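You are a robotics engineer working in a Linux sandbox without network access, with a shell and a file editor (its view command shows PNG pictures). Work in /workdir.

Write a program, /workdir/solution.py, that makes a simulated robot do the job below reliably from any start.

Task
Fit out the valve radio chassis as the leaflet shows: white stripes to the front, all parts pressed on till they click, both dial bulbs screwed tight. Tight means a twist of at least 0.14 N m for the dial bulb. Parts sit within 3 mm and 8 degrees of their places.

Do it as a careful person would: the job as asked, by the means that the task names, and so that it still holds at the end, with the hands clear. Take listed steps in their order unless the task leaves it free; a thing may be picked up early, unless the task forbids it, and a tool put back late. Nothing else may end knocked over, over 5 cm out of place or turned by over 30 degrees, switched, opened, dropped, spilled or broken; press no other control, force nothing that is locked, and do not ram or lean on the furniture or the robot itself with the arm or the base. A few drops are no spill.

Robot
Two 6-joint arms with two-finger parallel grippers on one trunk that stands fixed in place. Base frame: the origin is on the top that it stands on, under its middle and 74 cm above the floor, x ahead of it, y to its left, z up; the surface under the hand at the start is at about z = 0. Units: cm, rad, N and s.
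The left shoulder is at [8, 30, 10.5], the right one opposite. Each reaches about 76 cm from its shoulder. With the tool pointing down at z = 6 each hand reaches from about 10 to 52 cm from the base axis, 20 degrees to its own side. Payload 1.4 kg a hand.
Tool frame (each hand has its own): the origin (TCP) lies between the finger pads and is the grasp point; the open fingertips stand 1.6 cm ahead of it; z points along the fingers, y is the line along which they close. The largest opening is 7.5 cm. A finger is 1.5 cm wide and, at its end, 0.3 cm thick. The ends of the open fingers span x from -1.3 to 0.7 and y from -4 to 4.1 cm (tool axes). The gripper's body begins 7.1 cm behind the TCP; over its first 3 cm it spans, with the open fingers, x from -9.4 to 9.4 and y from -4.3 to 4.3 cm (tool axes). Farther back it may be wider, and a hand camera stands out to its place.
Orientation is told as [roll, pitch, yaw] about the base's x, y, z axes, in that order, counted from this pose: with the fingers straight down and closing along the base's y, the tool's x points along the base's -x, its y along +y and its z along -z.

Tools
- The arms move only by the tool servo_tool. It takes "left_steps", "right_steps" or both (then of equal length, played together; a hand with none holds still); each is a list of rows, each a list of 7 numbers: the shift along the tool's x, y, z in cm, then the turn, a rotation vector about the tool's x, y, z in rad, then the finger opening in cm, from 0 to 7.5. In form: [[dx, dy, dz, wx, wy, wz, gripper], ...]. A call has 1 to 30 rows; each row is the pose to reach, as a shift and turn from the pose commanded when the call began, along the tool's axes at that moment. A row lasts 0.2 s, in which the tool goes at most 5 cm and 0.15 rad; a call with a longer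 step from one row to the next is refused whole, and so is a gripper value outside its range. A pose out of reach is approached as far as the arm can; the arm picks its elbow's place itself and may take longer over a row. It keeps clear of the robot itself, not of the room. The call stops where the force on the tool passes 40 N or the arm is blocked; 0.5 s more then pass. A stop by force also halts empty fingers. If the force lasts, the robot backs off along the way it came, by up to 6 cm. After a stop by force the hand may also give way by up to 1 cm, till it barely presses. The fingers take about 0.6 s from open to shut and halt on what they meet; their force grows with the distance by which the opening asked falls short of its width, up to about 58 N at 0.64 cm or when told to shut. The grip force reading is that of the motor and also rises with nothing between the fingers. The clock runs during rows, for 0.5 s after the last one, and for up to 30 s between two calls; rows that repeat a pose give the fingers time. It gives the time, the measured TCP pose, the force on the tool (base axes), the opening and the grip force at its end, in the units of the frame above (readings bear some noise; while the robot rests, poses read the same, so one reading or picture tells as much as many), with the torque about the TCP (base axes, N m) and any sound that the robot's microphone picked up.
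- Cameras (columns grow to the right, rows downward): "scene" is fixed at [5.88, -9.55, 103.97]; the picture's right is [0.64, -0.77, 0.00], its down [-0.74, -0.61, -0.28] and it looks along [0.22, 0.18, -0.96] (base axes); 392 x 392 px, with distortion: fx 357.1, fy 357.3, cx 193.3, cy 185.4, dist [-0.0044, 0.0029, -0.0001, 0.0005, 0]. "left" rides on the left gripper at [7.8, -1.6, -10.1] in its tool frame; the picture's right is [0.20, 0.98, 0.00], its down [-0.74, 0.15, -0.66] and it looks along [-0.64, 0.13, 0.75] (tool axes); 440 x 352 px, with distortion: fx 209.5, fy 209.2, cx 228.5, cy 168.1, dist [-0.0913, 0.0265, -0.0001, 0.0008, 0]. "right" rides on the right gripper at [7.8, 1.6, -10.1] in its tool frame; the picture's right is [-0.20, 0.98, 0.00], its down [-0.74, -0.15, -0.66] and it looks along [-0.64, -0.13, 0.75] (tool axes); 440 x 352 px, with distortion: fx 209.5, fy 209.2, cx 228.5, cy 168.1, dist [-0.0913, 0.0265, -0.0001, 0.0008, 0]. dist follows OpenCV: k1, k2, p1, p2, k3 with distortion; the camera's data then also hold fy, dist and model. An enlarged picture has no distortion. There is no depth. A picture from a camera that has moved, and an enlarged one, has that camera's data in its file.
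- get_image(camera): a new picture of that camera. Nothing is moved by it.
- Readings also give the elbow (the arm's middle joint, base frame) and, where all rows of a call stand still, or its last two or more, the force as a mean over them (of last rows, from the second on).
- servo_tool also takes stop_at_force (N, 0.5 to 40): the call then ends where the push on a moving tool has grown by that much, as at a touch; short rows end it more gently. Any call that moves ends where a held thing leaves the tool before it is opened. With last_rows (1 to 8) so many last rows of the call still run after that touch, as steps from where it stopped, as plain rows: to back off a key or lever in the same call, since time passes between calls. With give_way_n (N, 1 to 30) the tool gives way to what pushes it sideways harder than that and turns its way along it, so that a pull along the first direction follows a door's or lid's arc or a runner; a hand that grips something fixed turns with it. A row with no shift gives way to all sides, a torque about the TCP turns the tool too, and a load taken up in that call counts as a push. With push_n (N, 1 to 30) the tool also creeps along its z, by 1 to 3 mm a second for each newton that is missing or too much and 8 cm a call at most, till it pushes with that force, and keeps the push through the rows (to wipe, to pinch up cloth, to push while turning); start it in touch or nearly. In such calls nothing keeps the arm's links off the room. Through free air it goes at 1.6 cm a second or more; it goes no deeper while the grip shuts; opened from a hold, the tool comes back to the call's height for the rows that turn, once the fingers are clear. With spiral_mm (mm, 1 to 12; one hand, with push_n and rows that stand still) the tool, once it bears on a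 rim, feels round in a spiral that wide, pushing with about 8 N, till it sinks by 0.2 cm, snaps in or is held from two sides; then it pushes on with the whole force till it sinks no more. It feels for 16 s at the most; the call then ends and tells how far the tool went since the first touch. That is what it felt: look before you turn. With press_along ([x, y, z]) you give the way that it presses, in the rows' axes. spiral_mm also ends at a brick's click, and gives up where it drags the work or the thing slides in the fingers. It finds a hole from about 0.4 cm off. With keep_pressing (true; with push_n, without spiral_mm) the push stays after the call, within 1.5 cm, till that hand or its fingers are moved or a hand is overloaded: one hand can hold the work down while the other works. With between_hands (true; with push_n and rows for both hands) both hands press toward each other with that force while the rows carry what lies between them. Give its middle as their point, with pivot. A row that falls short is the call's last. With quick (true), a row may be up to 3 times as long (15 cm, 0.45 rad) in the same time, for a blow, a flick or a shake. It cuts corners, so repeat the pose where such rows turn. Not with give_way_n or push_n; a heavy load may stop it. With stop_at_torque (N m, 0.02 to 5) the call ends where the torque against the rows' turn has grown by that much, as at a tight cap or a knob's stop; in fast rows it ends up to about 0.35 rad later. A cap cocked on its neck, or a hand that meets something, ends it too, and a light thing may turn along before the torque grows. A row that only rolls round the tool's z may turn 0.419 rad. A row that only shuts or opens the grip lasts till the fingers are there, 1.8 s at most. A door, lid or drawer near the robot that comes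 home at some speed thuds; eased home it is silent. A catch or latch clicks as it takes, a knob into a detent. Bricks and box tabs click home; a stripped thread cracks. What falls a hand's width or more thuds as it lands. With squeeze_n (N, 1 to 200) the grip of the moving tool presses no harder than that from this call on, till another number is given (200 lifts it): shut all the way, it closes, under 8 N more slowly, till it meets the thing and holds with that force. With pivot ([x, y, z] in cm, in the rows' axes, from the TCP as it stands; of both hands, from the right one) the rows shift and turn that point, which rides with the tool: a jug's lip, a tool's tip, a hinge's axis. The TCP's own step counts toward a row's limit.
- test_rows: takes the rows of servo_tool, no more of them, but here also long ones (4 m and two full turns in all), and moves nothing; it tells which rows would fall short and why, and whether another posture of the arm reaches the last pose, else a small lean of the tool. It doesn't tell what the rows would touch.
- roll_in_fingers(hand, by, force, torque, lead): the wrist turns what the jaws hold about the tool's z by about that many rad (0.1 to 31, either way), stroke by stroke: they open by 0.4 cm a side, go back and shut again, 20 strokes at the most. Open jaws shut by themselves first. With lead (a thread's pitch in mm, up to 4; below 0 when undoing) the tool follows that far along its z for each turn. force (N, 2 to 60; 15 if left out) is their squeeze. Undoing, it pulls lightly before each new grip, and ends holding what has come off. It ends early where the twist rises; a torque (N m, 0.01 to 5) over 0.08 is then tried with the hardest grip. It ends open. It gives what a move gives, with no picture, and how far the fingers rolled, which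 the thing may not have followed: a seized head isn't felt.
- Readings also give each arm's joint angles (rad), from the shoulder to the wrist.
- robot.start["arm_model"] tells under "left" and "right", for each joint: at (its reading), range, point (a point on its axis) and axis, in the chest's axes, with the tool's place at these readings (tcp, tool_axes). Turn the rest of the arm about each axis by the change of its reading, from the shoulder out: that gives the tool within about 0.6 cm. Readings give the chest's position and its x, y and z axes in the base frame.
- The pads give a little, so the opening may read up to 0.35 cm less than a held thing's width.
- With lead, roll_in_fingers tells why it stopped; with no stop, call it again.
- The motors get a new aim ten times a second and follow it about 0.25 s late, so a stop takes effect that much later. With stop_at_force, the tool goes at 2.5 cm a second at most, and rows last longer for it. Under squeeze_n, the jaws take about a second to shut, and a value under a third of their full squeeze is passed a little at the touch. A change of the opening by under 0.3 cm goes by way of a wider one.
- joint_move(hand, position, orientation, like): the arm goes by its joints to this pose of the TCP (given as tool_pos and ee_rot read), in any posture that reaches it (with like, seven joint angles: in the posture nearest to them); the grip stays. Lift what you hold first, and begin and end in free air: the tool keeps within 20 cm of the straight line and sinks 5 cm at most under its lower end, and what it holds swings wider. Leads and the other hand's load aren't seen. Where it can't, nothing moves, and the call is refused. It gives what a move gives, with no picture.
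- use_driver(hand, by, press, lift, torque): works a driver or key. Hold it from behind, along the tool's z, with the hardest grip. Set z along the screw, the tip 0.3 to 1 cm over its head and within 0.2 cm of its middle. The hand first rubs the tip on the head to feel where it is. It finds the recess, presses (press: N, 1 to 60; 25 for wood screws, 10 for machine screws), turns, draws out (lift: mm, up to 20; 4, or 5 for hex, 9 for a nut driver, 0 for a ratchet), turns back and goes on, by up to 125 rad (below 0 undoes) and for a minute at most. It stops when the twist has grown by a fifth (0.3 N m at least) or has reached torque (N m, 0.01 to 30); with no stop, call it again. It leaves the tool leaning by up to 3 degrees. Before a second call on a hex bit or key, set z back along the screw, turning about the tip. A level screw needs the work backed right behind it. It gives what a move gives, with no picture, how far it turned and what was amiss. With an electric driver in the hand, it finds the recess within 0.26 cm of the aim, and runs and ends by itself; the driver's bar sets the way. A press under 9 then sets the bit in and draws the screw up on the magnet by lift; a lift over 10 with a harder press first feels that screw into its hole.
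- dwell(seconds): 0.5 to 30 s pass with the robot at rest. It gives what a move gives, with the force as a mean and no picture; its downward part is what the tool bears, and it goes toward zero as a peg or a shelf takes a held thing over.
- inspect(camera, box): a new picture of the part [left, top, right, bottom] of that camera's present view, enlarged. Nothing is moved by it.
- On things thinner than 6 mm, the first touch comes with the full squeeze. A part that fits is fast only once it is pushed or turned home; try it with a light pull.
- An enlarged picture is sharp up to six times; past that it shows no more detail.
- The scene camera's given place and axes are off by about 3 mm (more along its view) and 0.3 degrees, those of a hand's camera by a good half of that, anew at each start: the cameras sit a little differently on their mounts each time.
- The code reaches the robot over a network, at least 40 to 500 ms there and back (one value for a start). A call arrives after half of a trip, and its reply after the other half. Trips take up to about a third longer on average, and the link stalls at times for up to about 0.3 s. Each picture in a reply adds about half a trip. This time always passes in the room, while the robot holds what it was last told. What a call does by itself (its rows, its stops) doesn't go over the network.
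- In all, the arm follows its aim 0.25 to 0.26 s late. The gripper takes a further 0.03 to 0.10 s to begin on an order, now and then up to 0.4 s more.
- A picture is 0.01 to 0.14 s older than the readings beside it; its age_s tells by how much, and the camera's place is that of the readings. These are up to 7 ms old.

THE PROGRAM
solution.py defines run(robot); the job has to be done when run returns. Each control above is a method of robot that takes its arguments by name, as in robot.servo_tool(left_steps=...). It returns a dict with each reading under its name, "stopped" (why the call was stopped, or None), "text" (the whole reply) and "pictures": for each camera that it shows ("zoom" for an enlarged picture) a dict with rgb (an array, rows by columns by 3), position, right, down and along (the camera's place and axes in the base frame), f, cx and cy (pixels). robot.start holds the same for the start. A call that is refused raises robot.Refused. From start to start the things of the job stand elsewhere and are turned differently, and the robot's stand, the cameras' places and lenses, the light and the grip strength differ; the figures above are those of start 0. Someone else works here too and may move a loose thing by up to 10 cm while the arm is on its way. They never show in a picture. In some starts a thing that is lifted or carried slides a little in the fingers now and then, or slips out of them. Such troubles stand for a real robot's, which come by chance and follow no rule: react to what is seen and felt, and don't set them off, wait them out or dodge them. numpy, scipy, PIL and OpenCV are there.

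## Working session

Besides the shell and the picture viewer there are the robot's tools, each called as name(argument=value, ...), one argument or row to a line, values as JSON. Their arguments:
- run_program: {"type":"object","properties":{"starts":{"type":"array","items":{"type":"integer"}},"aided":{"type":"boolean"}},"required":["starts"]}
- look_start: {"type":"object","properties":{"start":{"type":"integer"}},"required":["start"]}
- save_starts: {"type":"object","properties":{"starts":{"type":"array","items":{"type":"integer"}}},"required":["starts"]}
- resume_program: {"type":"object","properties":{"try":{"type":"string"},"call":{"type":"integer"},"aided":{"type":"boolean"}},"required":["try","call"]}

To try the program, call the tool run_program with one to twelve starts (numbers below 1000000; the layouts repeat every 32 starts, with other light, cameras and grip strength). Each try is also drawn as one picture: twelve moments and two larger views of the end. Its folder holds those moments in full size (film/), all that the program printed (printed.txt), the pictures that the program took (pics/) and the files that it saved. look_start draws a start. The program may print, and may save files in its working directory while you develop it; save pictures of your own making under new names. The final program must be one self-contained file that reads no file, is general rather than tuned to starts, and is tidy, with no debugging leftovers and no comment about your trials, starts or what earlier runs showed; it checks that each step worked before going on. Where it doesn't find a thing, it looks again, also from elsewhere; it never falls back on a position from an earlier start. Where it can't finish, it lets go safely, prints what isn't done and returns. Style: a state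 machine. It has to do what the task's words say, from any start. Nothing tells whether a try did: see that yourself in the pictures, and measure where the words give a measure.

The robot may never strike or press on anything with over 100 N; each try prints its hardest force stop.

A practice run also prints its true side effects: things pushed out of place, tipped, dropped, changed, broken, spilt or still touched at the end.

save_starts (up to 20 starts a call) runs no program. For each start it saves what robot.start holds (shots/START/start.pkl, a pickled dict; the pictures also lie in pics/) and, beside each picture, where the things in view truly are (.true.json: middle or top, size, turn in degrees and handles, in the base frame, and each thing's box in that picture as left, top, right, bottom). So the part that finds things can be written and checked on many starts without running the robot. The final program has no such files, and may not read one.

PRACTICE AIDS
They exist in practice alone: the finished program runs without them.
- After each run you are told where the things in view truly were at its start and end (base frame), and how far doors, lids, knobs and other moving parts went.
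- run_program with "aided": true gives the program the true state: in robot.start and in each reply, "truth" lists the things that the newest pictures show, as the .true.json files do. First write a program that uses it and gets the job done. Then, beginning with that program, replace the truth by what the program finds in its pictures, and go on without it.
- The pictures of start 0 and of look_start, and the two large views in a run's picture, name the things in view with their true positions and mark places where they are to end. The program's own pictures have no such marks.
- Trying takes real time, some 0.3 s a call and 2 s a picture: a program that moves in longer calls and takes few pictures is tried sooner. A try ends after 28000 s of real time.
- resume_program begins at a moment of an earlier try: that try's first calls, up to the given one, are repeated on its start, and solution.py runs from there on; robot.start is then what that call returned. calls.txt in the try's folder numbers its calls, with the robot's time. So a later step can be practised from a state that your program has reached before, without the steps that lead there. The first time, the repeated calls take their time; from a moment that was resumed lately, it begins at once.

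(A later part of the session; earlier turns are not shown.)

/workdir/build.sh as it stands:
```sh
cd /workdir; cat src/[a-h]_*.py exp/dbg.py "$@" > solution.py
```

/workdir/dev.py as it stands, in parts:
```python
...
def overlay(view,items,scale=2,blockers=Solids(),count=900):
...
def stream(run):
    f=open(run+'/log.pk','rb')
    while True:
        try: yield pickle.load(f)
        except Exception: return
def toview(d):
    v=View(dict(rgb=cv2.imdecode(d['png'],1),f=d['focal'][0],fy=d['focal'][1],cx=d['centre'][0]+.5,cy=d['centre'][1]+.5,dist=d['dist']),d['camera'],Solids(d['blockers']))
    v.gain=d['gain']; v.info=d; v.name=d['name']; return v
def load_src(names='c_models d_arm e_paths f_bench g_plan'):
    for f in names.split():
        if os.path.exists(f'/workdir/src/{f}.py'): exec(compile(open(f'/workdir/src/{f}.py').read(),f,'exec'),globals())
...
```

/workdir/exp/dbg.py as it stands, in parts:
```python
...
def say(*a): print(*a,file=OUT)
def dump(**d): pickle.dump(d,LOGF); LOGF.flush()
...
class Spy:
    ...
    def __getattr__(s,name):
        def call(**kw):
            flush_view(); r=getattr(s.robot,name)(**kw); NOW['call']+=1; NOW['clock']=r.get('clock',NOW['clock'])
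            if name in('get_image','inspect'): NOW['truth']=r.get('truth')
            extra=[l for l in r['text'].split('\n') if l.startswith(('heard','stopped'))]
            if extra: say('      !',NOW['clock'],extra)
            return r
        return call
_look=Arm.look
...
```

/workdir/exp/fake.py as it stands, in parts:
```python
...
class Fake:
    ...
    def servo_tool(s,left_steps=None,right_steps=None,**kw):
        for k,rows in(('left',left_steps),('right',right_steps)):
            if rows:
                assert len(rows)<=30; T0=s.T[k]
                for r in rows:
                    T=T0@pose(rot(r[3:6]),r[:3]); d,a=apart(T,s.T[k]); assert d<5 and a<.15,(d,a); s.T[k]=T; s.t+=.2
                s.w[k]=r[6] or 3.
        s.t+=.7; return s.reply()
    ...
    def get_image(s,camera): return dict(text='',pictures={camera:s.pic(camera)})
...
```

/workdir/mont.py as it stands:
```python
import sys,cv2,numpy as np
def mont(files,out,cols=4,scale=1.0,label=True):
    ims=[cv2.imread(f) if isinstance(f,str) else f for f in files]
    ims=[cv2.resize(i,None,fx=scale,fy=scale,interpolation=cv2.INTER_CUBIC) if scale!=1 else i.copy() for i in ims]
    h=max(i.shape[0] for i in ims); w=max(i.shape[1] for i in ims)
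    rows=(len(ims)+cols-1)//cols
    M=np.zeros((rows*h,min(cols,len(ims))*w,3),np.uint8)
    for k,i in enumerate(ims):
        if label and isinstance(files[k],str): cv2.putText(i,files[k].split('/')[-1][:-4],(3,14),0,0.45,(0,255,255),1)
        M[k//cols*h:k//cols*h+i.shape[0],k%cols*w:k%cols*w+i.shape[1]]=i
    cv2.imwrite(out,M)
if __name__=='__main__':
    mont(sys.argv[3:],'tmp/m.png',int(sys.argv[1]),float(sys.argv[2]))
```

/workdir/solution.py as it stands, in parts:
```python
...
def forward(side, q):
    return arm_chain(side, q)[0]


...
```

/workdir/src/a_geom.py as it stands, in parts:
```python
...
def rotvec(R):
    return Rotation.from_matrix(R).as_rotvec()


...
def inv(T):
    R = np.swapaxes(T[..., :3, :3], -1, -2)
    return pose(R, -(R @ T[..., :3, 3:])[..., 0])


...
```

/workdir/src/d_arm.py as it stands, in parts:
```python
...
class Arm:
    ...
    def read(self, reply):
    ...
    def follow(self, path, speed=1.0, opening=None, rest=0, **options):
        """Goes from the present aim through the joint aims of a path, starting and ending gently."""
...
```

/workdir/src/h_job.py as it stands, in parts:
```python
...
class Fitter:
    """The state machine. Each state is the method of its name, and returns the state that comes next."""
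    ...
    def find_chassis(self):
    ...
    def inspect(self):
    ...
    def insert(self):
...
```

```bash
cd /workdir && grep -v '^      learn\|twist\|^    grip (2.6\|(0.0, 42)\|found\|align\|load' runs/017_start5/out.txt | cut -c1-170 | awk '/INSPECT dial/{f=1} f' | head -170
```

```text
INSPECT dial bulb t239 call 75 view 31 cpu 56
      no route left [-2.25 -0.51  2.24  1.19 -0.55  1.18] [-1.24  0.39  1.34  0.9  -0.54 -1.55]
      search sight_chassis 0.00 n0 s0.0 view 32
      chassis not seen, view 32
      search locate 0.76 n188 s1.1 view 33
      search sight_thing 0.78 n189 s0.6 view 33
    thing dial bulb True [ 26.21 -12.54   1.89] [5.9  2.39]
PLAN dial bulb t249 call 78 view 33 cpu 59
    plan dial bulb cost 0.75 direct 621 546
APPROACH dial bulb t249 call 78 view 33 cpu 59
      search sight_thing 0.53 n189 s1.2 view 34
    thing dial bulb True [ 26.3  -12.44   1.99] [7.27 1.9 ]
    pick left 27 of 1656 z [ 0.01  0.03 -1.  ]
GRIP dial bulb t257 call 80 view 34 cpu 60
    down [ 0.05 -0.02  0.07 -0.1  -0.01  0.17] [ 1.5 -2.1  0.2]
    grip (0.0,) 1.32
CARRY dial bulb t268 call 88 view 34 cpu 60
    goal True None [22.48 20.55  6.  ] [-75.01   0.  ] q [-0.49 -0.14  2.04  1.24  0.01  0.05]
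INSERT dial bulb t272 call 89 view 34 cpu 60
    lower [0.07 0.04 1.5 ] off [ 0.09 -0.06  0.2  -0.33 -0.3  -0.01] F [-0.1 -1.   6.2] w 1.31
    stir [0.07 0.18] off [ 0.12 -0.06  0.21 -0.34 -0.43  0.11] F [-1.   0.3  4.2] w 1.31
RELEASE dial bulb t288 call 98 view 36 cpu 61
    grip (2.22,) 2.24
    grip (7.5,) 7.51
SCREW dial bulb t295 call 102 view 36 cpu 61
      sits 0.63 n140 s0.8 [-0.01 -0.01  0.17 -0.68  0.41  0.12]
    sits True
    down [-0.01  0.06 -0.05 -0.01  0.21  0.3 ] [0.2 0.3 0.9]
    grip (7.5,) 7.5
CHECK dial bulb t465 call 175 view 37 cpu 62
      sits 0.75 n138 s1.2 [-0.04  0.01  0.04  0.66  1.45  0.05]
    sits True
    DONE dial bulb
CHOOSE dial bulb t465 call 176 view 38 cpu 63
INSPECT dial bulb t465 call 176 view 38 cpu 63
      search locate 0.76 n165 s0.3 view 40
      search sight_thing 0.77 n165 s0.2 view 40
    thing dial bulb True [ 26.83 -19.63   2.01] [5.41 0.43]
PLAN dial bulb t471 call 179 view 40 cpu 64
    plan dial bulb cost 0.38 direct 595 898
APPROACH dial bulb t471 call 179 view 40 cpu 64
      search sight_thing 0.72 n191 s1.8 view 41
    thing dial bulb True [ 26.64 -19.64   2.05] [4.45 1.28]
    pick right 26 of 1656 z [-0.02 -0.01 -1.  ]
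GRIP dial bulb t484 call 183 view 41 cpu 64
    down [-0.09 -0.06 -0.23 -0.26  0.42 -0.08] [-2.8 -2.4 -0.7]
    grip (0.0,) 1.34
CARRY dial bulb t496 call 192 view 41 cpu 65
    goal True None [22.48  1.35  6.  ] [29.99  0.  ] q [1.1  0.51 1.22 1.37 0.02 0.1 ]
INSERT dial bulb t499 call 193 view 41 cpu 65
    lower [0.07 0.04 1.5 ] off [ 0.04  0.03  0.29  0.18 -0.05  0.07] F [1.5 2.9 5.9] w 1.34
    stir [0.07 0.18] off [-0.04  0.04  0.29  0.22 -0.07 -0.02] F [0.2 0.4 5.1] w 1.34
RELEASE dial bulb t520 call 207 view 43 cpu 65
    grip (2.24,) 2.25
    grip (7.5,) 7.48
SCREW dial bulb t526 call 211 view 43 cpu 66
      sits 0.66 n140 s0.7 [ 0.02 -0.    0.09 -0.49 -0.77  0.01]
    sits True
    down [-0.05 -0.06 -0.07 -0.03  0.08 -0.01] [-0.5 -2.8 -0.9]
    grip (7.5,) 7.49
CHECK dial bulb t694 call 292 view 44 cpu 67
      sits 0.75 n137 s1.2 [-0.01  0.03  0.03  0.65  1.66 -0.04]
    sits True
    DONE dial bulb
CHOOSE dial bulb t694 call 293 view 45 cpu 67
INSPECT brown knob t694 call 293 view 45 cpu 67
      search locate 0.32 n236 s0.3 view 47
      search locate 0.38 n227 s0.7 view 47
      search sight_thing 0.38 n225 s0.1 view 47
    thing brown knob True [ 20.08 -15.8    2.79] [-151.01   92.  ]
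PLAN brown knob t698 call 296 view 47 cpu 69
    plan brown knob cost 3.85 stops 726 372
APPROACH brown knob t698 call 296 view 47 cpu 71
      search sight_thing 0.24 n239 s1.4 view 48
    thing brown knob True [ 19.92 -16.02   2.78] [-147.29   91.87]
    pick left 900 of 1104 z [-0.51 -0.31 -0.8 ]
GRIP brown knob t713 call 299 view 48 cpu 71
    down [-0.1   0.07  0.2   0.02  0.1  -0.01] [ 2.3 -2.   3.8]
    grip (0.0,) 2.49
CARRY brown knob t727 call 310 view 48 cpu 71
    goal True None [22.48 15.85  5.15] [14.99  0.  ] q [-1.58 -0.09  2.53  1.04 -0.87  1.13]
INSERT brown knob t734 call 311 view 48 cpu 72
    lower [0.05 0.04 1.5 ] off [ 0.01  0.56  0.66  1.2  -0.21 -0.21] F [0.  1.  3.5] w 2.49
    stir [0.05 0.18] off [-0.09  1.22  0.39  2.64  0.41 -0.01] F [0.8 1.9 0.7] w 2.49
PRESS brown knob t755 call 325 view 50 cpu 74
    pressed False off [-0.14  1.22  0.36  2.73  0.34 -0.04] F [0.4 0.8 0.9] w 2.49
RELEASE brown knob t762 call 331 view 50 cpu 74
    grip (3.39,) 3.38
    grip (7.5,) 7.45
CHECK brown knob t772 call 336 view 50 cpu 74
      sits 0.03 n243 s0.3 [ 0.   -0.    0.07  0.03  0.19  0.01]
    sits False
    FAILED brown knob
CHOOSE brown knob t772 call 337 view 51 cpu 74
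INSPECT brown knob t772 call 337 view 51 cpu 74
      ! 774.8 ['stopped in row 10 (left hand): the arm was blocked (forearm on something outside); the commanded pose is now the measured one']
   ## Mishap('stopped in row 10 (left hand): the arm was blocked (forearm on something outside); the commanded pose is now the measured one')
RECOVER brown knob t775 call 338 view 51 cpu 75
    grip (8.05,) 7.45
    grip (7.5,) 7.45
CHOOSE brown knob t787 call 344 view 51 cpu 75
INSPECT brown knob t787 call 344 view 51 cpu 75
      search locate 0.08 n280 s0.2 view 53
      search locate 0.07 n286 s0.3 view 53
      search locate 0.10 n300 s0.2 view 55
      search locate 0.23 n300 s0.8 view 55
SEARCH brown knob t800 call 351 view 55 cpu 77
CHOOSE brown knob t895 call 378 view 67 cpu 97
INSPECT brown knob t895 call 378 view 67 cpu 97
      search locate 0.23 n188 s0.4 view 69
      search locate 0.27 n186 s0.7 view 69
      search sight_thing 0.28 n189 s0.2 view 69
    thing brown knob True [30.73 13.74  6.73] [23.36 95.34]
PLAN brown knob t903 call 381 view 69 cpu 98
    plan brown knob cost 3.93 stops 3109 372
APPROACH brown knob t903 call 381 view 69 cpu 100
      search sight_thing 0.11 n300 s5.7 view 70
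    thing brown knob False [30.73 13.74  6.73] [23.36 95.34]
    pick left 804 of 1104 z [ 0.72  0.31 -0.62]
CHOOSE brown knob t912 call 383 view 70 cpu 101
INSPECT brown knob t912 call 383 view 70 cpu 101
      search locate 0.30 n232 s0.3 view 72
      search locate 0.31 n238 s0.5 view 72
      search sight_thing 0.30 n251 s0.2 view 72
    thing brown knob True [29.73 14.89  6.8 ] [ 97.62 101.3 ]
PLAN brown knob t921 call 387 view 72 cpu 102
    plan brown knob cost 5.19 stops 2154 371
APPROACH brown knob t921 call 387 view 72 cpu 104
      search sight_thing 0.15 n217 s1.9 view 73
    thing brown knob False [29.73 14.89  6.8 ] [ 97.62 101.3 ]
    pick left 456 of 1104 z [-0.03  0.19 -0.98]
CHOOSE brown knob t935 call 390 view 73 cpu 104
INSPECT brown knob t935 call 390 view 73 cpu 104
      search locate 0.34 n199 s0.9 view 75
      search locate 0.36 n197 s1.1 view 75
      search sight_thing 0.36 n197 s0.1 view 75
    thing brown knob True [31.05 14.97  6.53] [ 36.54 106.81]
PLAN brown knob t939 call 393 view 75 cpu 106
    plan brown knob cost 7.56 stops 1801 371
APPROACH brown knob t939 call 393 view 75 cpu 108
      search sight_thing 0.18 n218 s3.7 view 76
    thing brown knob False [31.05 14.97  6.53] [ 36.54 106.81]
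    pick left 1572 of 1104 z [ 0.28  0.07 -0.96]
CHOOSE brown knob t948 call 395 view 76 cpu 108
INSPECT brown knob t948 call 395 view 76 cpu 108
      search locate 0.28 n171 s0.2 view 78
      search locate 0.28 n174 s0.2 view 78
      search locate 0.24 n210 s0.1 view 80
      search locate 0.25 n212 s0.4 view 80
      search sight_thing 0.25 n213 s0.2 view 80
    thing brown knob True [30.6  12.81  5.98] [-117.85  103.85]
PLAN brown knob t963 call 402 view 80 cpu 111
    plan brown knob cost 9.05 stops 252 372
APPROACH brown knob t963 call 402 view 80 cpu 113
      search sight_thing 0.23 n201 s2.1 view 81
    thing brown knob True [30.24 12.62  5.92] [-118.11  104.  ]
    pick left 3898 of 1104 z [-0.27  0.01 -0.96]
GRIP brown knob t976 call 405 view 81 cpu 114
    down [-0.03 -0.07  0.05 -0.14  0.08 -0.13] [1.9 0.1 3.8]
    grip (0.0,) 0.0
   ## Mishap("the fingers don't have the brown knob as they should")
RECOVER brown knob t985 call 411 view 81 cpu 114
    grip (2.49,) 2.5
    grip (7.5,) 7.53
CHOOSE brown knob t992 call 416 view 81 cpu 114
INSPECT brown knob t992 call 416 view 81 cpu 114
      search locate 0.49 n109 s0.5 view 83
      search sight_thing 0.48 n114 s0.1 view 83
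    thing brown knob True [29.37 14.16  5.6 ] [175.05 105.14]
PLAN brown knob t998 call 419 view 83 cpu 115
```

```bash
cd /workdir && grep -v '^      learn\|twist\|^    grip (2.6\|(0.0, 42)\|search' runs/017_start0/out.txt | cut -c1-170 | awk '/CARRY orange block t955/{f=1} f' | head -120
```

```text
CARRY orange block t955 call 481 view 65 cpu 65
    goal False None [  0.63 -14.84   0.72] [165.  90.] q [ 2.02 -0.31  2.38  1.12  0.03 -0.88]
SET_DOWN orange block t964 call 483 view 65 cpu 65
      sight_load 0.38 n210 s1.3 [ 0.05  0.13  0.11 -0.18 -1.01 -0.01]
    load [ 0.01 -0.14 -0.11  0.1   1.02 -0.  ]
    align [0.5] off [-0.03 -0.11  0.37 -0.31  0.1   0.21] F [ 0.6  0.6 -1. ] w 3.08
    lower [-0.3   0.06] off [ 0.03 -0.05 -0.04 -0.24 -0.07 -0.11] F [ 0.7 -0.2  6.4] w 3.08
    lower [-0.7   0.06] off [ 0.08 -0.03 -0.07 -0.21 -0.16 -0.16] F [-1.  -0.2  9.6] w 3.08
RELEASE orange block t975 call 491 view 66 cpu 66
    grip (3.98,) 3.98
    grip (7.5,) 7.49
CHOOSE orange block t981 call 495 view 66 cpu 66
INSPECT orange block t981 call 495 view 66 cpu 66
      chassis not seen, view 67
    thing orange block True [ -0.9  -14.47   0.86] [-24.34  87.88]
PLAN orange block t983 call 498 view 68 cpu 67
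    plan orange block cost 5.89 stops 1354 137
APPROACH orange block t983 call 498 view 68 cpu 69
    thing orange block True [ -0.92 -14.58   0.89] [-11.    88.06]
    pick right 220 of 736 z [-0.62  0.17 -0.77]
GRIP orange block t989 call 501 view 69 cpu 70
   ## Mishap('the hand met something on its way down')
RECOVER orange block t1004 call 510 view 69 cpu 70
    grip (4.6899999999999995,) 4.7
    grip (7.5,) 7.48
CHOOSE orange block t1026 call 519 view 69 cpu 70
INSPECT orange block t1026 call 519 view 69 cpu 70
      chassis not seen, view 72
    thing orange block False [  0.75 -15.54   0.01] [30.64 87.52]
PLAN orange block t1045 call 528 view 73 cpu 72
    plan orange block cost inf direct 0 137
    plan orange block cost inf direct 0 145
    plan orange block cost inf direct 0 137
    plan orange block cost inf direct 0 137
APPROACH orange block t1045 call 528 view 73 cpu 73
   ## Mishap('no way to take hold of the orange block')
RECOVER orange block t1045 call 528 view 73 cpu 73
    grip (8.08,) 7.48
    grip (7.5,) 7.48
CHOOSE orange block t1057 call 533 view 73 cpu 73
INSPECT orange block t1057 call 533 view 73 cpu 73
    thing orange block True [ -0.92 -14.69   0.57] [-51.93  87.49]
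PLAN orange block t1060 call 536 view 75 cpu 74
    plan orange block cost 6.66 stops 477 137
APPROACH orange block t1060 call 536 view 75 cpu 76
    thing orange block True [ -1.05 -14.58   0.65] [-62.77  88.8 ]
    pick right 220 of 736 z [-0.64  0.15 -0.76]
GRIP orange block t1071 call 539 view 76 cpu 77
   ## Mishap('the hand met something on its way down')
RECOVER orange block t1076 call 543 view 76 cpu 77
    grip (4.68,) 4.68
    grip (7.5,) 7.47
CHOOSE orange block t1084 call 548 view 76 cpu 77
INSPECT orange block t1084 call 548 view 76 cpu 77
    thing orange block True [ -0.98 -14.69   0.72] [-41.91  87.85]
PLAN orange block t1087 call 551 view 78 cpu 78
    plan orange block cost 6.15 stops 909 137
APPROACH orange block t1087 call 551 view 78 cpu 80
    thing orange block True [ -1.05 -14.69   0.64] [-76.92  89.18]
    pick right 220 of 736 z [-0.64  0.15 -0.75]
GRIP orange block t1094 call 553 view 79 cpu 80
   ## Mishap('the hand met something on its way down')
RECOVER orange block t1108 call 562 view 79 cpu 80
    grip (4.67,) 4.69
    grip (7.5,) 7.5
CHOOSE orange block t1119 call 568 view 79 cpu 80
INSPECT orange block t1119 call 568 view 79 cpu 80
      ! 1121.1 ['stopped in row 8 (right hand): the force on the tool passed its limit at 40 N (the readings are from after the stop); the commanded pose is now the measu
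   ## Mishap('stopped in row 8 (right hand): the force on the tool passed its limit at 40 N (the readings are from after the stop); the commanded pose is now the measured
RECOVER orange block t1121 call 569 view 79 cpu 81
    grip (8.040000000000001,) 7.43
    grip (7.5,) 7.48
CHOOSE orange block t1131 call 575 view 79 cpu 81
INSPECT orange block t1131 call 575 view 79 cpu 81
    thing orange block True [ -1.03 -14.64   0.85] [-51.31  87.56]
PLAN orange block t1140 call 579 view 81 cpu 82
    plan orange block cost 6.00 stops 1316 137
APPROACH orange block t1140 call 579 view 81 cpu 84
    thing orange block True [ -1.05 -14.7    0.85] [-67.64  88.22]
    pick right 220 of 736 z [-0.63  0.13 -0.76]
GRIP orange block t1154 call 582 view 82 cpu 85
   ## Mishap('the hand met something on its way down')
RECOVER orange block t1169 call 591 view 82 cpu 85
    grip (4.67,) 4.68
    grip (7.5,) 7.46
CHOOSE orange block t1177 call 596 view 82 cpu 85
INSPECT orange block t1177 call 596 view 82 cpu 85
      ! 1179.6 ['stopped in row 8 (right hand): the arm was blocked (forearm on something outside); the commanded pose is now the measured one']
   ## Mishap('stopped in row 8 (right hand): the arm was blocked (forearm on something outside); the commanded pose is now the measured one')
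RECOVER orange block t1180 call 597 view 82 cpu 85
    grip (8.07,) 7.47
    grip (7.5,) 7.47
CHOOSE orange block t1186 call 603 view 82 cpu 85
INSPECT orange block t1186 call 603 view 82 cpu 85
    thing orange block True [ -0.89 -14.69   0.87] [-33.6   86.93]
PLAN orange block t1192 call 606 view 84 cpu 86
    plan orange block cost 5.89 stops 1420 137
APPROACH orange block t1192 call 606 view 84 cpu 88
    thing orange block True [ -0.94 -14.62   0.88] [-52.66  87.52]
    pick right 220 of 736 z [-0.62  0.14 -0.77]
GRIP orange block t1201 call 608 view 85 cpu 88
   ## Mishap('the hand met something on its way down')
FINISH orange block t1213 call 616 view 85 cpu 88
```

```bash
cd /workdir && cat > exp/show.py <<'E'
"""show.py RUN n n n ... : views with their fits"""
import sys; sys.path.insert(0,'/workdir')
import dev; from dev import *
dev.load_src('c_models'); K={k.name:k.shape for k in dev.KIT+dev.FURNITURE}; K['chassis']=dev.CHASSIS
run=glob.glob('/workdir/runs/'+sys.argv[1]+'*')[0] if not os.path.exists(sys.argv[1]) else sys.argv[1]
raw='raw' in sys.argv; want=[int(a) for a in sys.argv[2:] if a.isdigit()]; ims={}
for d in stream(run):
    if d.get('n') in want and 'png' in d:
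        v=toview(d); im=overlay(v,[] if raw else [(K[k],T) for k,T in d['fits']],1.25 if len(want)>4 else 1.5,count=400)
        cv2.putText(im,'%d %s %s'%(d['n'],d['name'],d['side']),(4,14),0,.5,(0,255,255),1); ims[d['n']]=im
ims=[ims[n] for n in want if n in ims]; h,w=ims[0].shape[:2]; ims=[cv2.resize(i,(w,h)) for i in ims]; c=3 if len(ims)>4 else 2
while len(ims)%c: ims.append(ims[0]*0)
cv2.imwrite('/workdir/tmp/s.png',np.vstack([np.hstack(ims[i:i+c]) for i in range(0,len(ims),c)]))
E
python exp/show.py 017_start0 36 38 48 52 55 56
```

```text
(no output)
```

View /workdir/tmp/s.png

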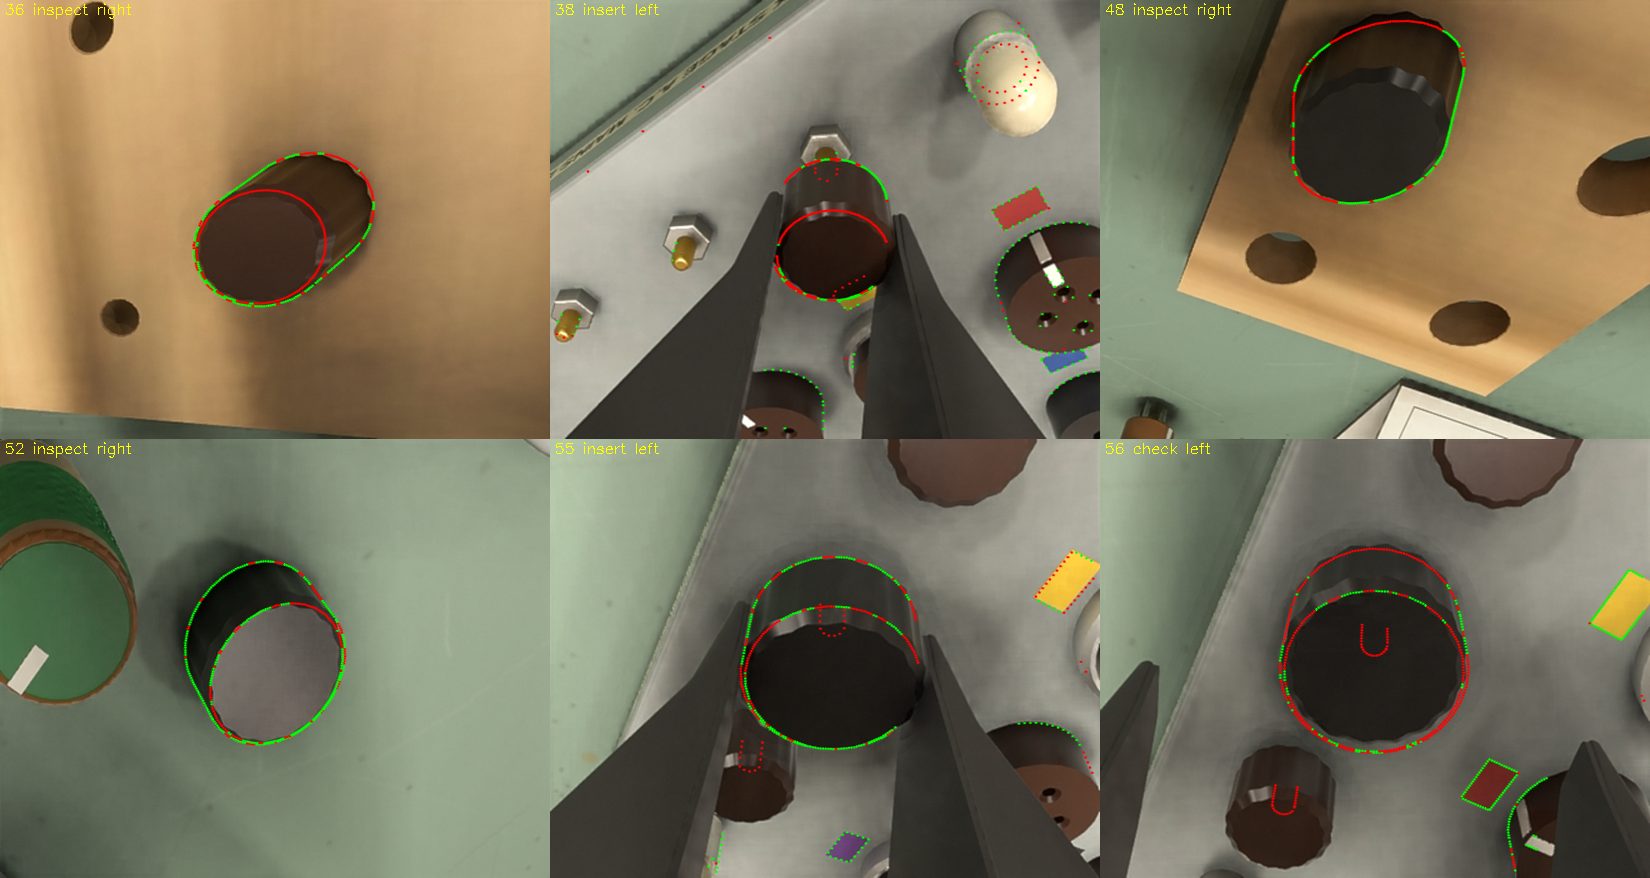

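```bash
cd /workdir && ls runs/017_start0 runs/017_start0/film; sed -n '503,512p;566,572p' runs/017_start0/calls.txt | cut -c1-260; sed -n '336,340p' runs/017_start5/calls.txt | cut -c1-260; cat src/a_geom.py | sed -n 60,152p
```

```text
runs/017_start0:
calls.txt
film
film.png
log.pk
out.txt
pics
printed.txt
solution.py

runs/017_start0/film:
00_0s.png
01_36s.png
02_80s.png
03_126s.png
04_202s.png
05_281s.png
06_438s.png
07_603s.png
08_787s.png
09_922s.png
10_1077s.png
11_1218s.png
503 992.7 s servo_tool
504 993.6 s servo_tool
505 996.1 s servo_tool
506 998.8 s servo_tool
507 1000.5 s servo_tool
508 1002.0 s servo_tool
509 1003.1 s servo_tool
510 1004.2 s servo_tool
511 1005.3 s servo_tool
512 1012.0 s servo_tool
566 1115.0 s servo_tool
567 1117.4 s servo_tool
568 1118.9 s servo_tool
569 1121.1 s servo_tool
570 1122.2 s servo_tool
571 1123.1 s servo_tool
572 1124.4 s servo_tool
336 771.5 s servo_tool
337 771.6 s inspect
338 774.8 s servo_tool
339 775.8 s servo_tool
340 776.7 s servo_tool
    """Moves points by a pose; many poses give a row of points for each."""
    if T.ndim > 2:
        return np.atleast_2d(points) @ np.swapaxes(T[..., :3, :3], -1, -2) + T[..., None, :3, 3]
    return np.asarray(points, float) @ T[:3, :3].T + T[:3, 3]


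def shifted(T, d):
    return pose(T[..., :3, :3], T[..., :3, 3] + d)


def blend(A, B, s):
    s = np.asarray(s, float)[..., None]
    return pose(rot(s * rotvec(B[:3, :3] @ A[:3, :3].T)) @ A[:3, :3], A[:3, 3] + s * (B[:3, 3] - A[:3, 3]))


def apart(A, B):
    """Distance and angle between two poses."""
    return np.linalg.norm(A[:3, 3] - B[:3, 3]), np.linalg.norm(rotvec(A[:3, :3] @ B[:3, :3].T))


# ---------------------------------------------------------------- arm kinematics
# Joints are counted alike for both arms: swing, shoulder, elbow, wrist pitch, wrist yaw, roll.
SHOULDER_OUT, SHOULDER_Z, UPPER_ARM, FOREARM, FOREARM_BEND = 2.0, 10.5, 26.4, 25.224, 0.2402
WRIST_LINK, HAND_LENGTH, HAND_OFFSET = 7.406, 16.625, 4.40
JOINT_LOW = np.array([-2.58, -1.536, 0.035, -1.536, -1.536, -2.059])
JOINT_HIGH = np.array([2.58, 2.059, 3.054, 1.536, 1.536, 2.059])
ARM_BASE = {"left": np.array([6.0, 30.0, 0.0]), "right": np.array([6.0, -30.0, 0.0])}


def joints_from_reading(side, angles):
    s = -1.0 if side == "left" else 1.0
    return np.array([s * angles[0], angles[1], angles[3], angles[4], s * (angles[5] - np.pi / 2), s * angles[6]])


def arm_chain(side, q):
    """Tool pose, and a point and the axis of every joint, for joint angles of any leading shape."""
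    q = np.asarray(q, float)
    c, s = np.cos(q[..., :1]), np.sin(q[..., :1])
    out, across = c * EX + s * EY, c * EY - s * EX

    def in_plane(a):
        return np.sin(a) * out + np.cos(a) * EZ

    pitch = np.cumsum(q[..., 1:4], axis=-1)
    shoulder = ARM_BASE[side] + SHOULDER_OUT * out + SHOULDER_Z * EZ
    elbow = shoulder + UPPER_ARM * in_plane(pitch[..., :1])
    wrist = elbow + FOREARM * in_plane(pitch[..., 1:2] - FOREARM_BEND)
    ahead, under = in_plane(pitch[..., 2:]), in_plane(pitch[..., 2:] + np.pi / 2)
    centre = wrist + WRIST_LINK * ahead
    z = np.cos(q[..., 4:5]) * ahead + np.sin(q[..., 4:5]) * np.cross(under, ahead)
    x = np.cos(q[..., 5:]) * under + np.sin(q[..., 5:]) * np.cross(z, under)
    T = pose(np.stack([x, np.cross(z, x), z], -1), centre + HAND_LENGTH * z + HAND_OFFSET * x)
    zero = np.zeros_like(out)
    return (T, np.stack([zero + ARM_BASE[side], shoulder, elbow, wrist, centre, centre], -2),
            np.stack([zero + EZ, across, across, across, under, z], -2))


def forward(side, q):
    return arm_chain(side, q)[0]


def inverse(side, T):
    """Joint angles for tool poses, and how far the arm is from stretched or folded (below 0: out of reach)."""
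    x, z = T[..., :3, 0], T[..., :3, 2]
    centre = T[..., :3, 3] - HAND_LENGTH * z - HAND_OFFSET * x - ARM_BASE[side]
    swing = np.arctan2(centre[..., 1], centre[..., 0])
    c, s = np.cos(swing)[..., None], np.sin(swing)[..., None]
    out, across = c * EX + s * EY, c * EY - s * EX
    pitch = np.arctan2((z * out).sum(-1), z[..., 2]) % (2 * np.pi)
    yaw = -np.arcsin(np.clip((z * across).sum(-1), -1, 1))
    under = np.cos(pitch)[..., None] * out - np.sin(pitch)[..., None] * EZ
    roll = np.arctan2((x * np.cross(z, under)).sum(-1), (x * under).sum(-1))
    radius = np.hypot(centre[..., 0], centre[..., 1])
    r = radius - SHOULDER_OUT - WRIST_LINK * np.sin(pitch)
    h = centre[..., 2] - SHOULDER_Z - WRIST_LINK * np.cos(pitch)
    cosine = (r * r + h * h - UPPER_ARM ** 2 - FOREARM ** 2) / (2 * UPPER_ARM * FOREARM)
    bend = np.arccos(np.clip(cosine, -1, 1))
    shoulder = np.arctan2(r, h) - np.arctan2(FOREARM * np.sin(bend), UPPER_ARM + FOREARM * np.cos(bend))
    elbow = bend + FOREARM_BEND
    q = np.stack([swing, shoulder, elbow, pitch - shoulder - elbow, yaw, roll], -1)
    return q, np.minimum(bend - 0.25, (radius - 5.0) / 20)


def jacobian(side, q, point=None):
    """Shift (cm) of a point on the tool and turn (rad) of the tool, in base axes, for each joint."""
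    T, points, axes = arm_chain(side, q)
    point = T[:3, 3] if point is None else point
    return np.vstack([np.cross(axes, point - points).T, axes.T])


def pose_from_reading(side, reply):
    R = Rotation.from_euler("xyz", reply[side + "_ee_rot"]).as_matrix() @ TOOL_DOWN
    return pose(R, reply[side + "_tool_pos"])
```

View /workdir/runs/017_start0/film.png

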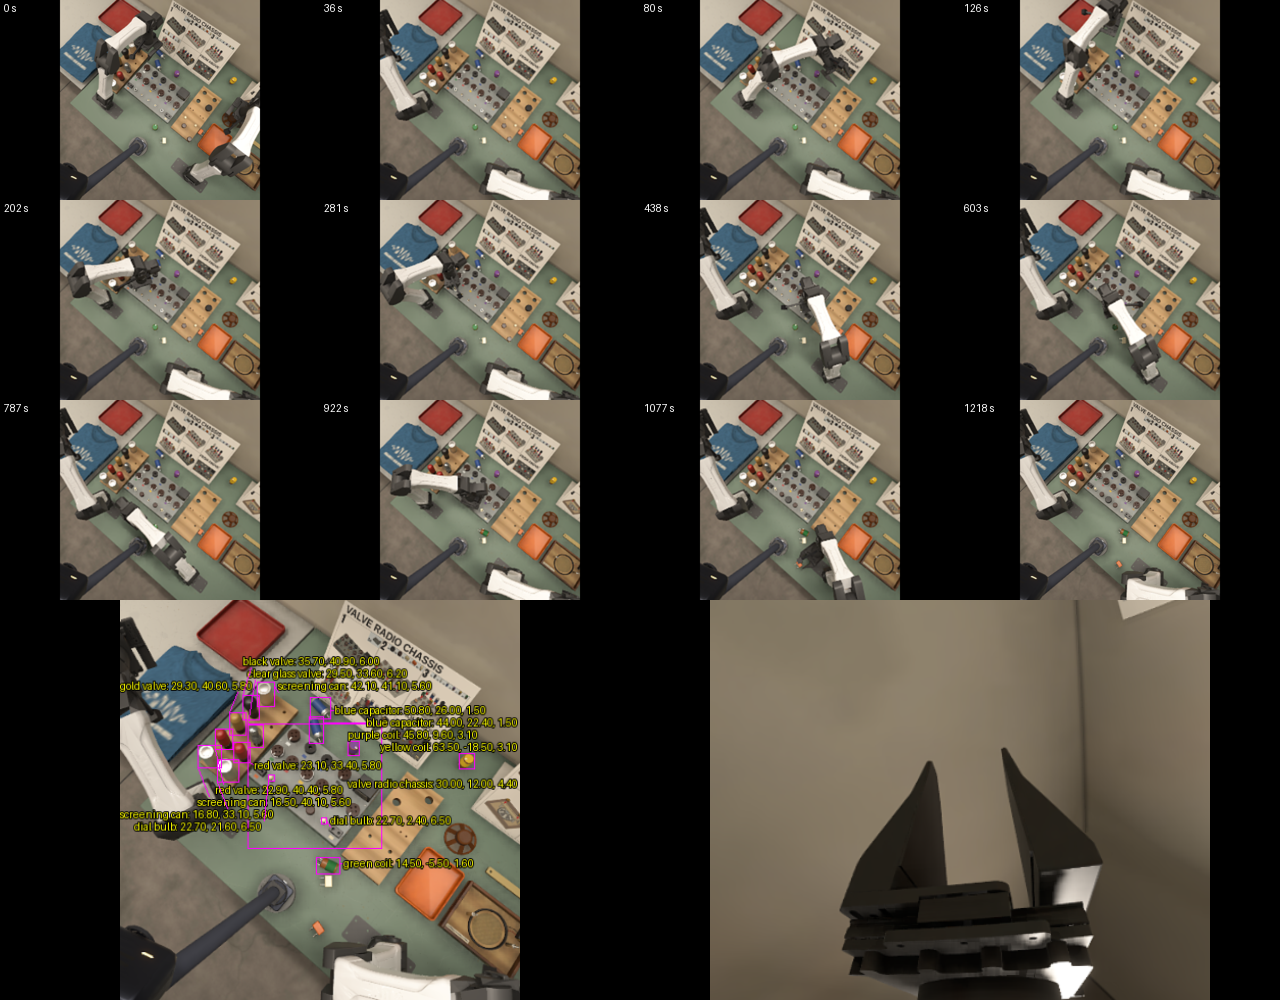

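```bash
cd /workdir && cat > exp/t50.py <<'E'
import sys; sys.path.insert(0,'/workdir')
import dev; from dev import *
dev.load_src(); from dev import *
for run,ns in (('017_start0',(69,79)),('017_start5',(49,50,51))):
    for d in stream('runs/'+run):
        if d.get('n') in ns and 'png' in d: print(run,d['n'],d['side'],d['joints'], forward(d['side'],d['joints'])[:3,3])
        if d['name']=='snap' and run=='017_start0' and d['call'] in (519,568): print(d['call'],[a['joints'] for a in d['arms']])
        if d['name']=='snap' and run=='017_start5' and d['call'] in (337,344): print(d['call'],[a['joints'] for a in d['arms']])
E
python exp/t50.py; ls -l --time-style=full-iso runs/013_start*/out.txt runs/013_start*/solution.py | awk '{print $7,$9}' | head -30; grep -c . runs/013_start3/calls.txt; tail -1 runs/013_start3/calls.txt; grep -l test_rows exp/*.py
```

```text
017_start0 69 right [ 1.953 -0.182  2.285  1.184 -0.03  -0.471] [  2.166 -16.436   5.954]
519 [array([ 1.09 , -0.5  ,  1.503,  0.99 , -0.004,  0.005]), array([ 1.984, -1.018,  2.658,  1.047,  0.07 , -1.871])]
017_start0 79 right [ 0.86  -0.058  2.456  1.388 -0.541  0.962] [  2.109 -16.648   8.575]
568 [array([ 1.09 , -0.5  ,  1.503,  0.99 , -0.004,  0.005]), array([ 0.86 ,  0.131,  2.328,  1.525, -0.56 ,  0.969])]
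017_start5 49 left [-1.575 -0.086  2.526  1.042 -0.868  1.131] [21.196 16.611  8.345]
017_start5 50 left [-1.63   0.182  2.56   1.009 -1.05   0.93 ] [21.406 16.6    7.381]
017_start5 51 left [-1.663  0.225  2.522  1.531 -1.331  0.532] [21.413 15.593 15.497]
337 [array([-1.663,  0.225,  2.522,  1.531, -1.331,  0.532]), array([-1.004, -0.49 ,  1.507,  1.004, -0.012, -0.015])]
344 [array([-1.661, -0.208,  2.314,  1.492, -1.339,  0.501]), array([-1.004, -0.49 ,  1.507,  1.004, -0.012, -0.015])]
21:15:58.292710394 runs/013_start10/out.txt
21:12:41.204597937 runs/013_start10/solution.py
21:16:32.196710064 runs/013_start13/out.txt
21:13:02.810857183 runs/013_start13/solution.py
21:15:52.160710454 runs/013_start14/out.txt
21:12:40.608052743 runs/013_start14/solution.py
21:16:46.236709928 runs/013_start15/out.txt
21:13:02.777258933 runs/013_start15/solution.py
21:16:23.176710152 runs/013_start16/out.txt
21:12:40.199132103 runs/013_start16/solution.py
21:16:22.212710162 runs/013_start17/out.txt
21:13:03.663797403 runs/013_start17/solution.py
21:16:48.664709904 runs/013_start18/out.txt
21:13:49.999961040 runs/013_start18/solution.py
21:16:26.792710117 runs/013_start3/out.txt
21:13:03.723112645 runs/013_start3/solution.py
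21:17:26.084709541 runs/013_start4/out.txt
21:13:54.940023613 runs/013_start4/solution.py
21:16:09.492710285 runs/013_start5/out.txt
21:12:39.619489464 runs/013_start5/solution.py
21:17:05.756709738 runs/013_start8/out.txt
21:13:49.975742409 runs/013_start8/solution.py
21:17:03.564709760 runs/013_start9/out.txt
21:13:44.784943545 runs/013_start9/solution.py
47
47 132.8 s get_image
```

```bash
cd /workdir && python - <<'E'
p='exp/dbg.py'; s=open(p).read()
s=s.replace("""            extra=[l for l in r['text'].split('\\n') if l.startswith(('heard','stopped'))]
""","""            extra=[l for l in r['text'].split('\\n') if l and not l.startswith(('clock','left_','right_','chest','pictur'))] if name not in('get_image','inspect','test_rows') else 0
            if 'left_joint angles' in r: dump(name='call',call=NOW['call'],what=name,state=NOW['state'],kw=kw,r={k:v for k,v in r.items() if k not in('pictures','truth','text')})
""")
open(p,'w').write(s)
E
cat > exp/e9.py <<'E'
def run(robot):
    robot=Spy(robot); f=Fitter(robot); f.find_chassis()
    def test(arm,q,n=20):
        path=np.linspace(arm.aim,q,n+1)[1:]
        steps=inv(forward(arm.side,arm.aim))@forward(arm.side,path)
        rows=np.c_[steps[:,:3,3],rotvec(steps[:,:3,:3]),np.full(n,7.5)]
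        try: r=robot.test_rows(**{arm.side+'_steps':rows.tolist()})
        except robot.Refused as e: say('refused',e); return
        say(arm.side,np.array(q),{k:v for k,v in r.items() if k not in ('text','pictures')},r['text'])
    L,R=f.arms
    for arm,qs in ((R,[[0.86,-0.058,2.456,1.388,-0.541,0.962],[.86,.13,2.42,1.3,-.55,.96],[.86,.3,2.4,1.1,-.55,.96],[.86,0,2.9,1.2,0,0],[1.77,0.2,2.0,1.0,0,0],[1.77,0.3,1.7,1.1,0,0]]),
                   (L,[[-1.575,-0.086,2.526,1.042,-0.868,1.131],[-1.63,.182,2.56,1.009,-1.05,.93],[-1.663,.225,2.522,1.531,-1.331,.532],[0,-.5,3.0,1.0,0,0]])):
        for q in qs: test(arm,np.array(q))
    for arm,q in ((R,[1.3,-0.3,2.0,1.2,0,0]),(R,[.86,-.3,2.2,1.388,-.54,.96]),(R,[1.3,-0.3,2.0,1.2,0,0]),(R,R.parking),(L,[-1.2,-0.3,2.0,1.2,0,0]),(L,[-1.2,-0.3,1.6,0.4,-1,1]),(L,[-.3,0.2,1.3,1.2,1,0])):
        arm.follow([np.array(q)],rest=2); p=robot.get_image(camera='scene')['pictures']['scene']; z=robot.inspect(camera='scene',box=[0,40,350,390])['pictures']['zoom']
        dump(name='scene',p=p,z=z,joints=[a.joints for a in f.arms])
    say(robot.servo_tool(left_steps=[[0,0,0,0,0,0,7.5]])['text'])
E
sh build.sh exp/e9.py
```

```text
(no output)
```

run_program(
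  starts=[0],
  aided=true,
)

```text
start 0: the program ran to its end; ended at 51 s after 37 calls; force stops 0; side effects: none; picture: runs/018_start0/film.png
truly, at the start (base frame, cm): valve radio chassis middle [30.0, 12.0, 4.4], turned -90.0 degrees; red valve middle [23.1, 33.4, 5.8], turned -113.0 degrees; gold valve middle [29.3, 40.6, 5.8], turned -103.0 degrees; clear glass valve middle [29.5, 33.6, 6.2], turned -58.0 degrees; black valve middle [35.7, 40.9, 6.0], turned -118.0 degrees; green coil middle [13.4, -0.5, 3.1], turned 108.0 degrees; yellow coil middle [63.5, -18.5, 3.1], turned -135.0 degrees; purple coil middle [45.8, 9.6, 3.1], turned -21.0 degrees; screening can middle [42.1, 41.1, 5.6], turned -88.0 degrees; screening can middle [16.8, 33.1, 5.6], turned -88.0 degrees; blue capacitor middle [50.8, 26.0, 1.5], turned 169.0 degrees; blue capacitor middle [44.0, 22.4, 1.5], turned 146.0 degrees; dial bulb middle [28.4, -10.0, 2.7], turned -90.0 degrees; dial bulb middle [28.4, -17.0, 2.7], turned -90.0 degrees; brown fluted knob middle [24.3, -12.2, 3.0], turned -74.0 degrees; brown fluted knob middle [20.5, -18.8, 3.0], turned 106.0 degrees
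truly, at the end (base frame, cm): valve radio chassis middle [30.0, 12.0, 4.4], turned -90.0 degrees; red valve middle [22.9, 40.4, 5.8], turned -68.0 degrees; red valve middle [23.1, 33.4, 5.8], turned -113.0 degrees; gold valve middle [29.3, 40.6, 5.8], turned -103.0 degrees; clear glass valve middle [29.5, 33.6, 6.2], turned -58.0 degrees; black valve middle [35.7, 40.9, 6.0], turned -118.0 degrees; green coil middle [13.4, -0.5, 3.1], turned 108.0 degrees; yellow coil middle [63.5, -18.5, 3.1], turned -135.0 degrees; purple coil middle [45.8, 9.6, 3.1], turned -21.0 degrees; screening can middle [42.1, 41.1, 5.6], turned -88.0 degrees; screening can middle [16.8, 33.1, 5.6], turned -88.0 degrees; blue capacitor middle [50.8, 26.0, 1.5], turned 169.0 degrees; blue capacitor middle [44.0, 22.4, 1.5], turned 146.0 degrees; dial bulb middle [28.4, -10.0, 2.7], turned -90.0 degrees; dial bulb middle [28.4, -17.0, 2.7], turned -90.0 degrees; brown fluted knob middle [24.3, -12.2, 3.0], turned -74.0 degrees
```

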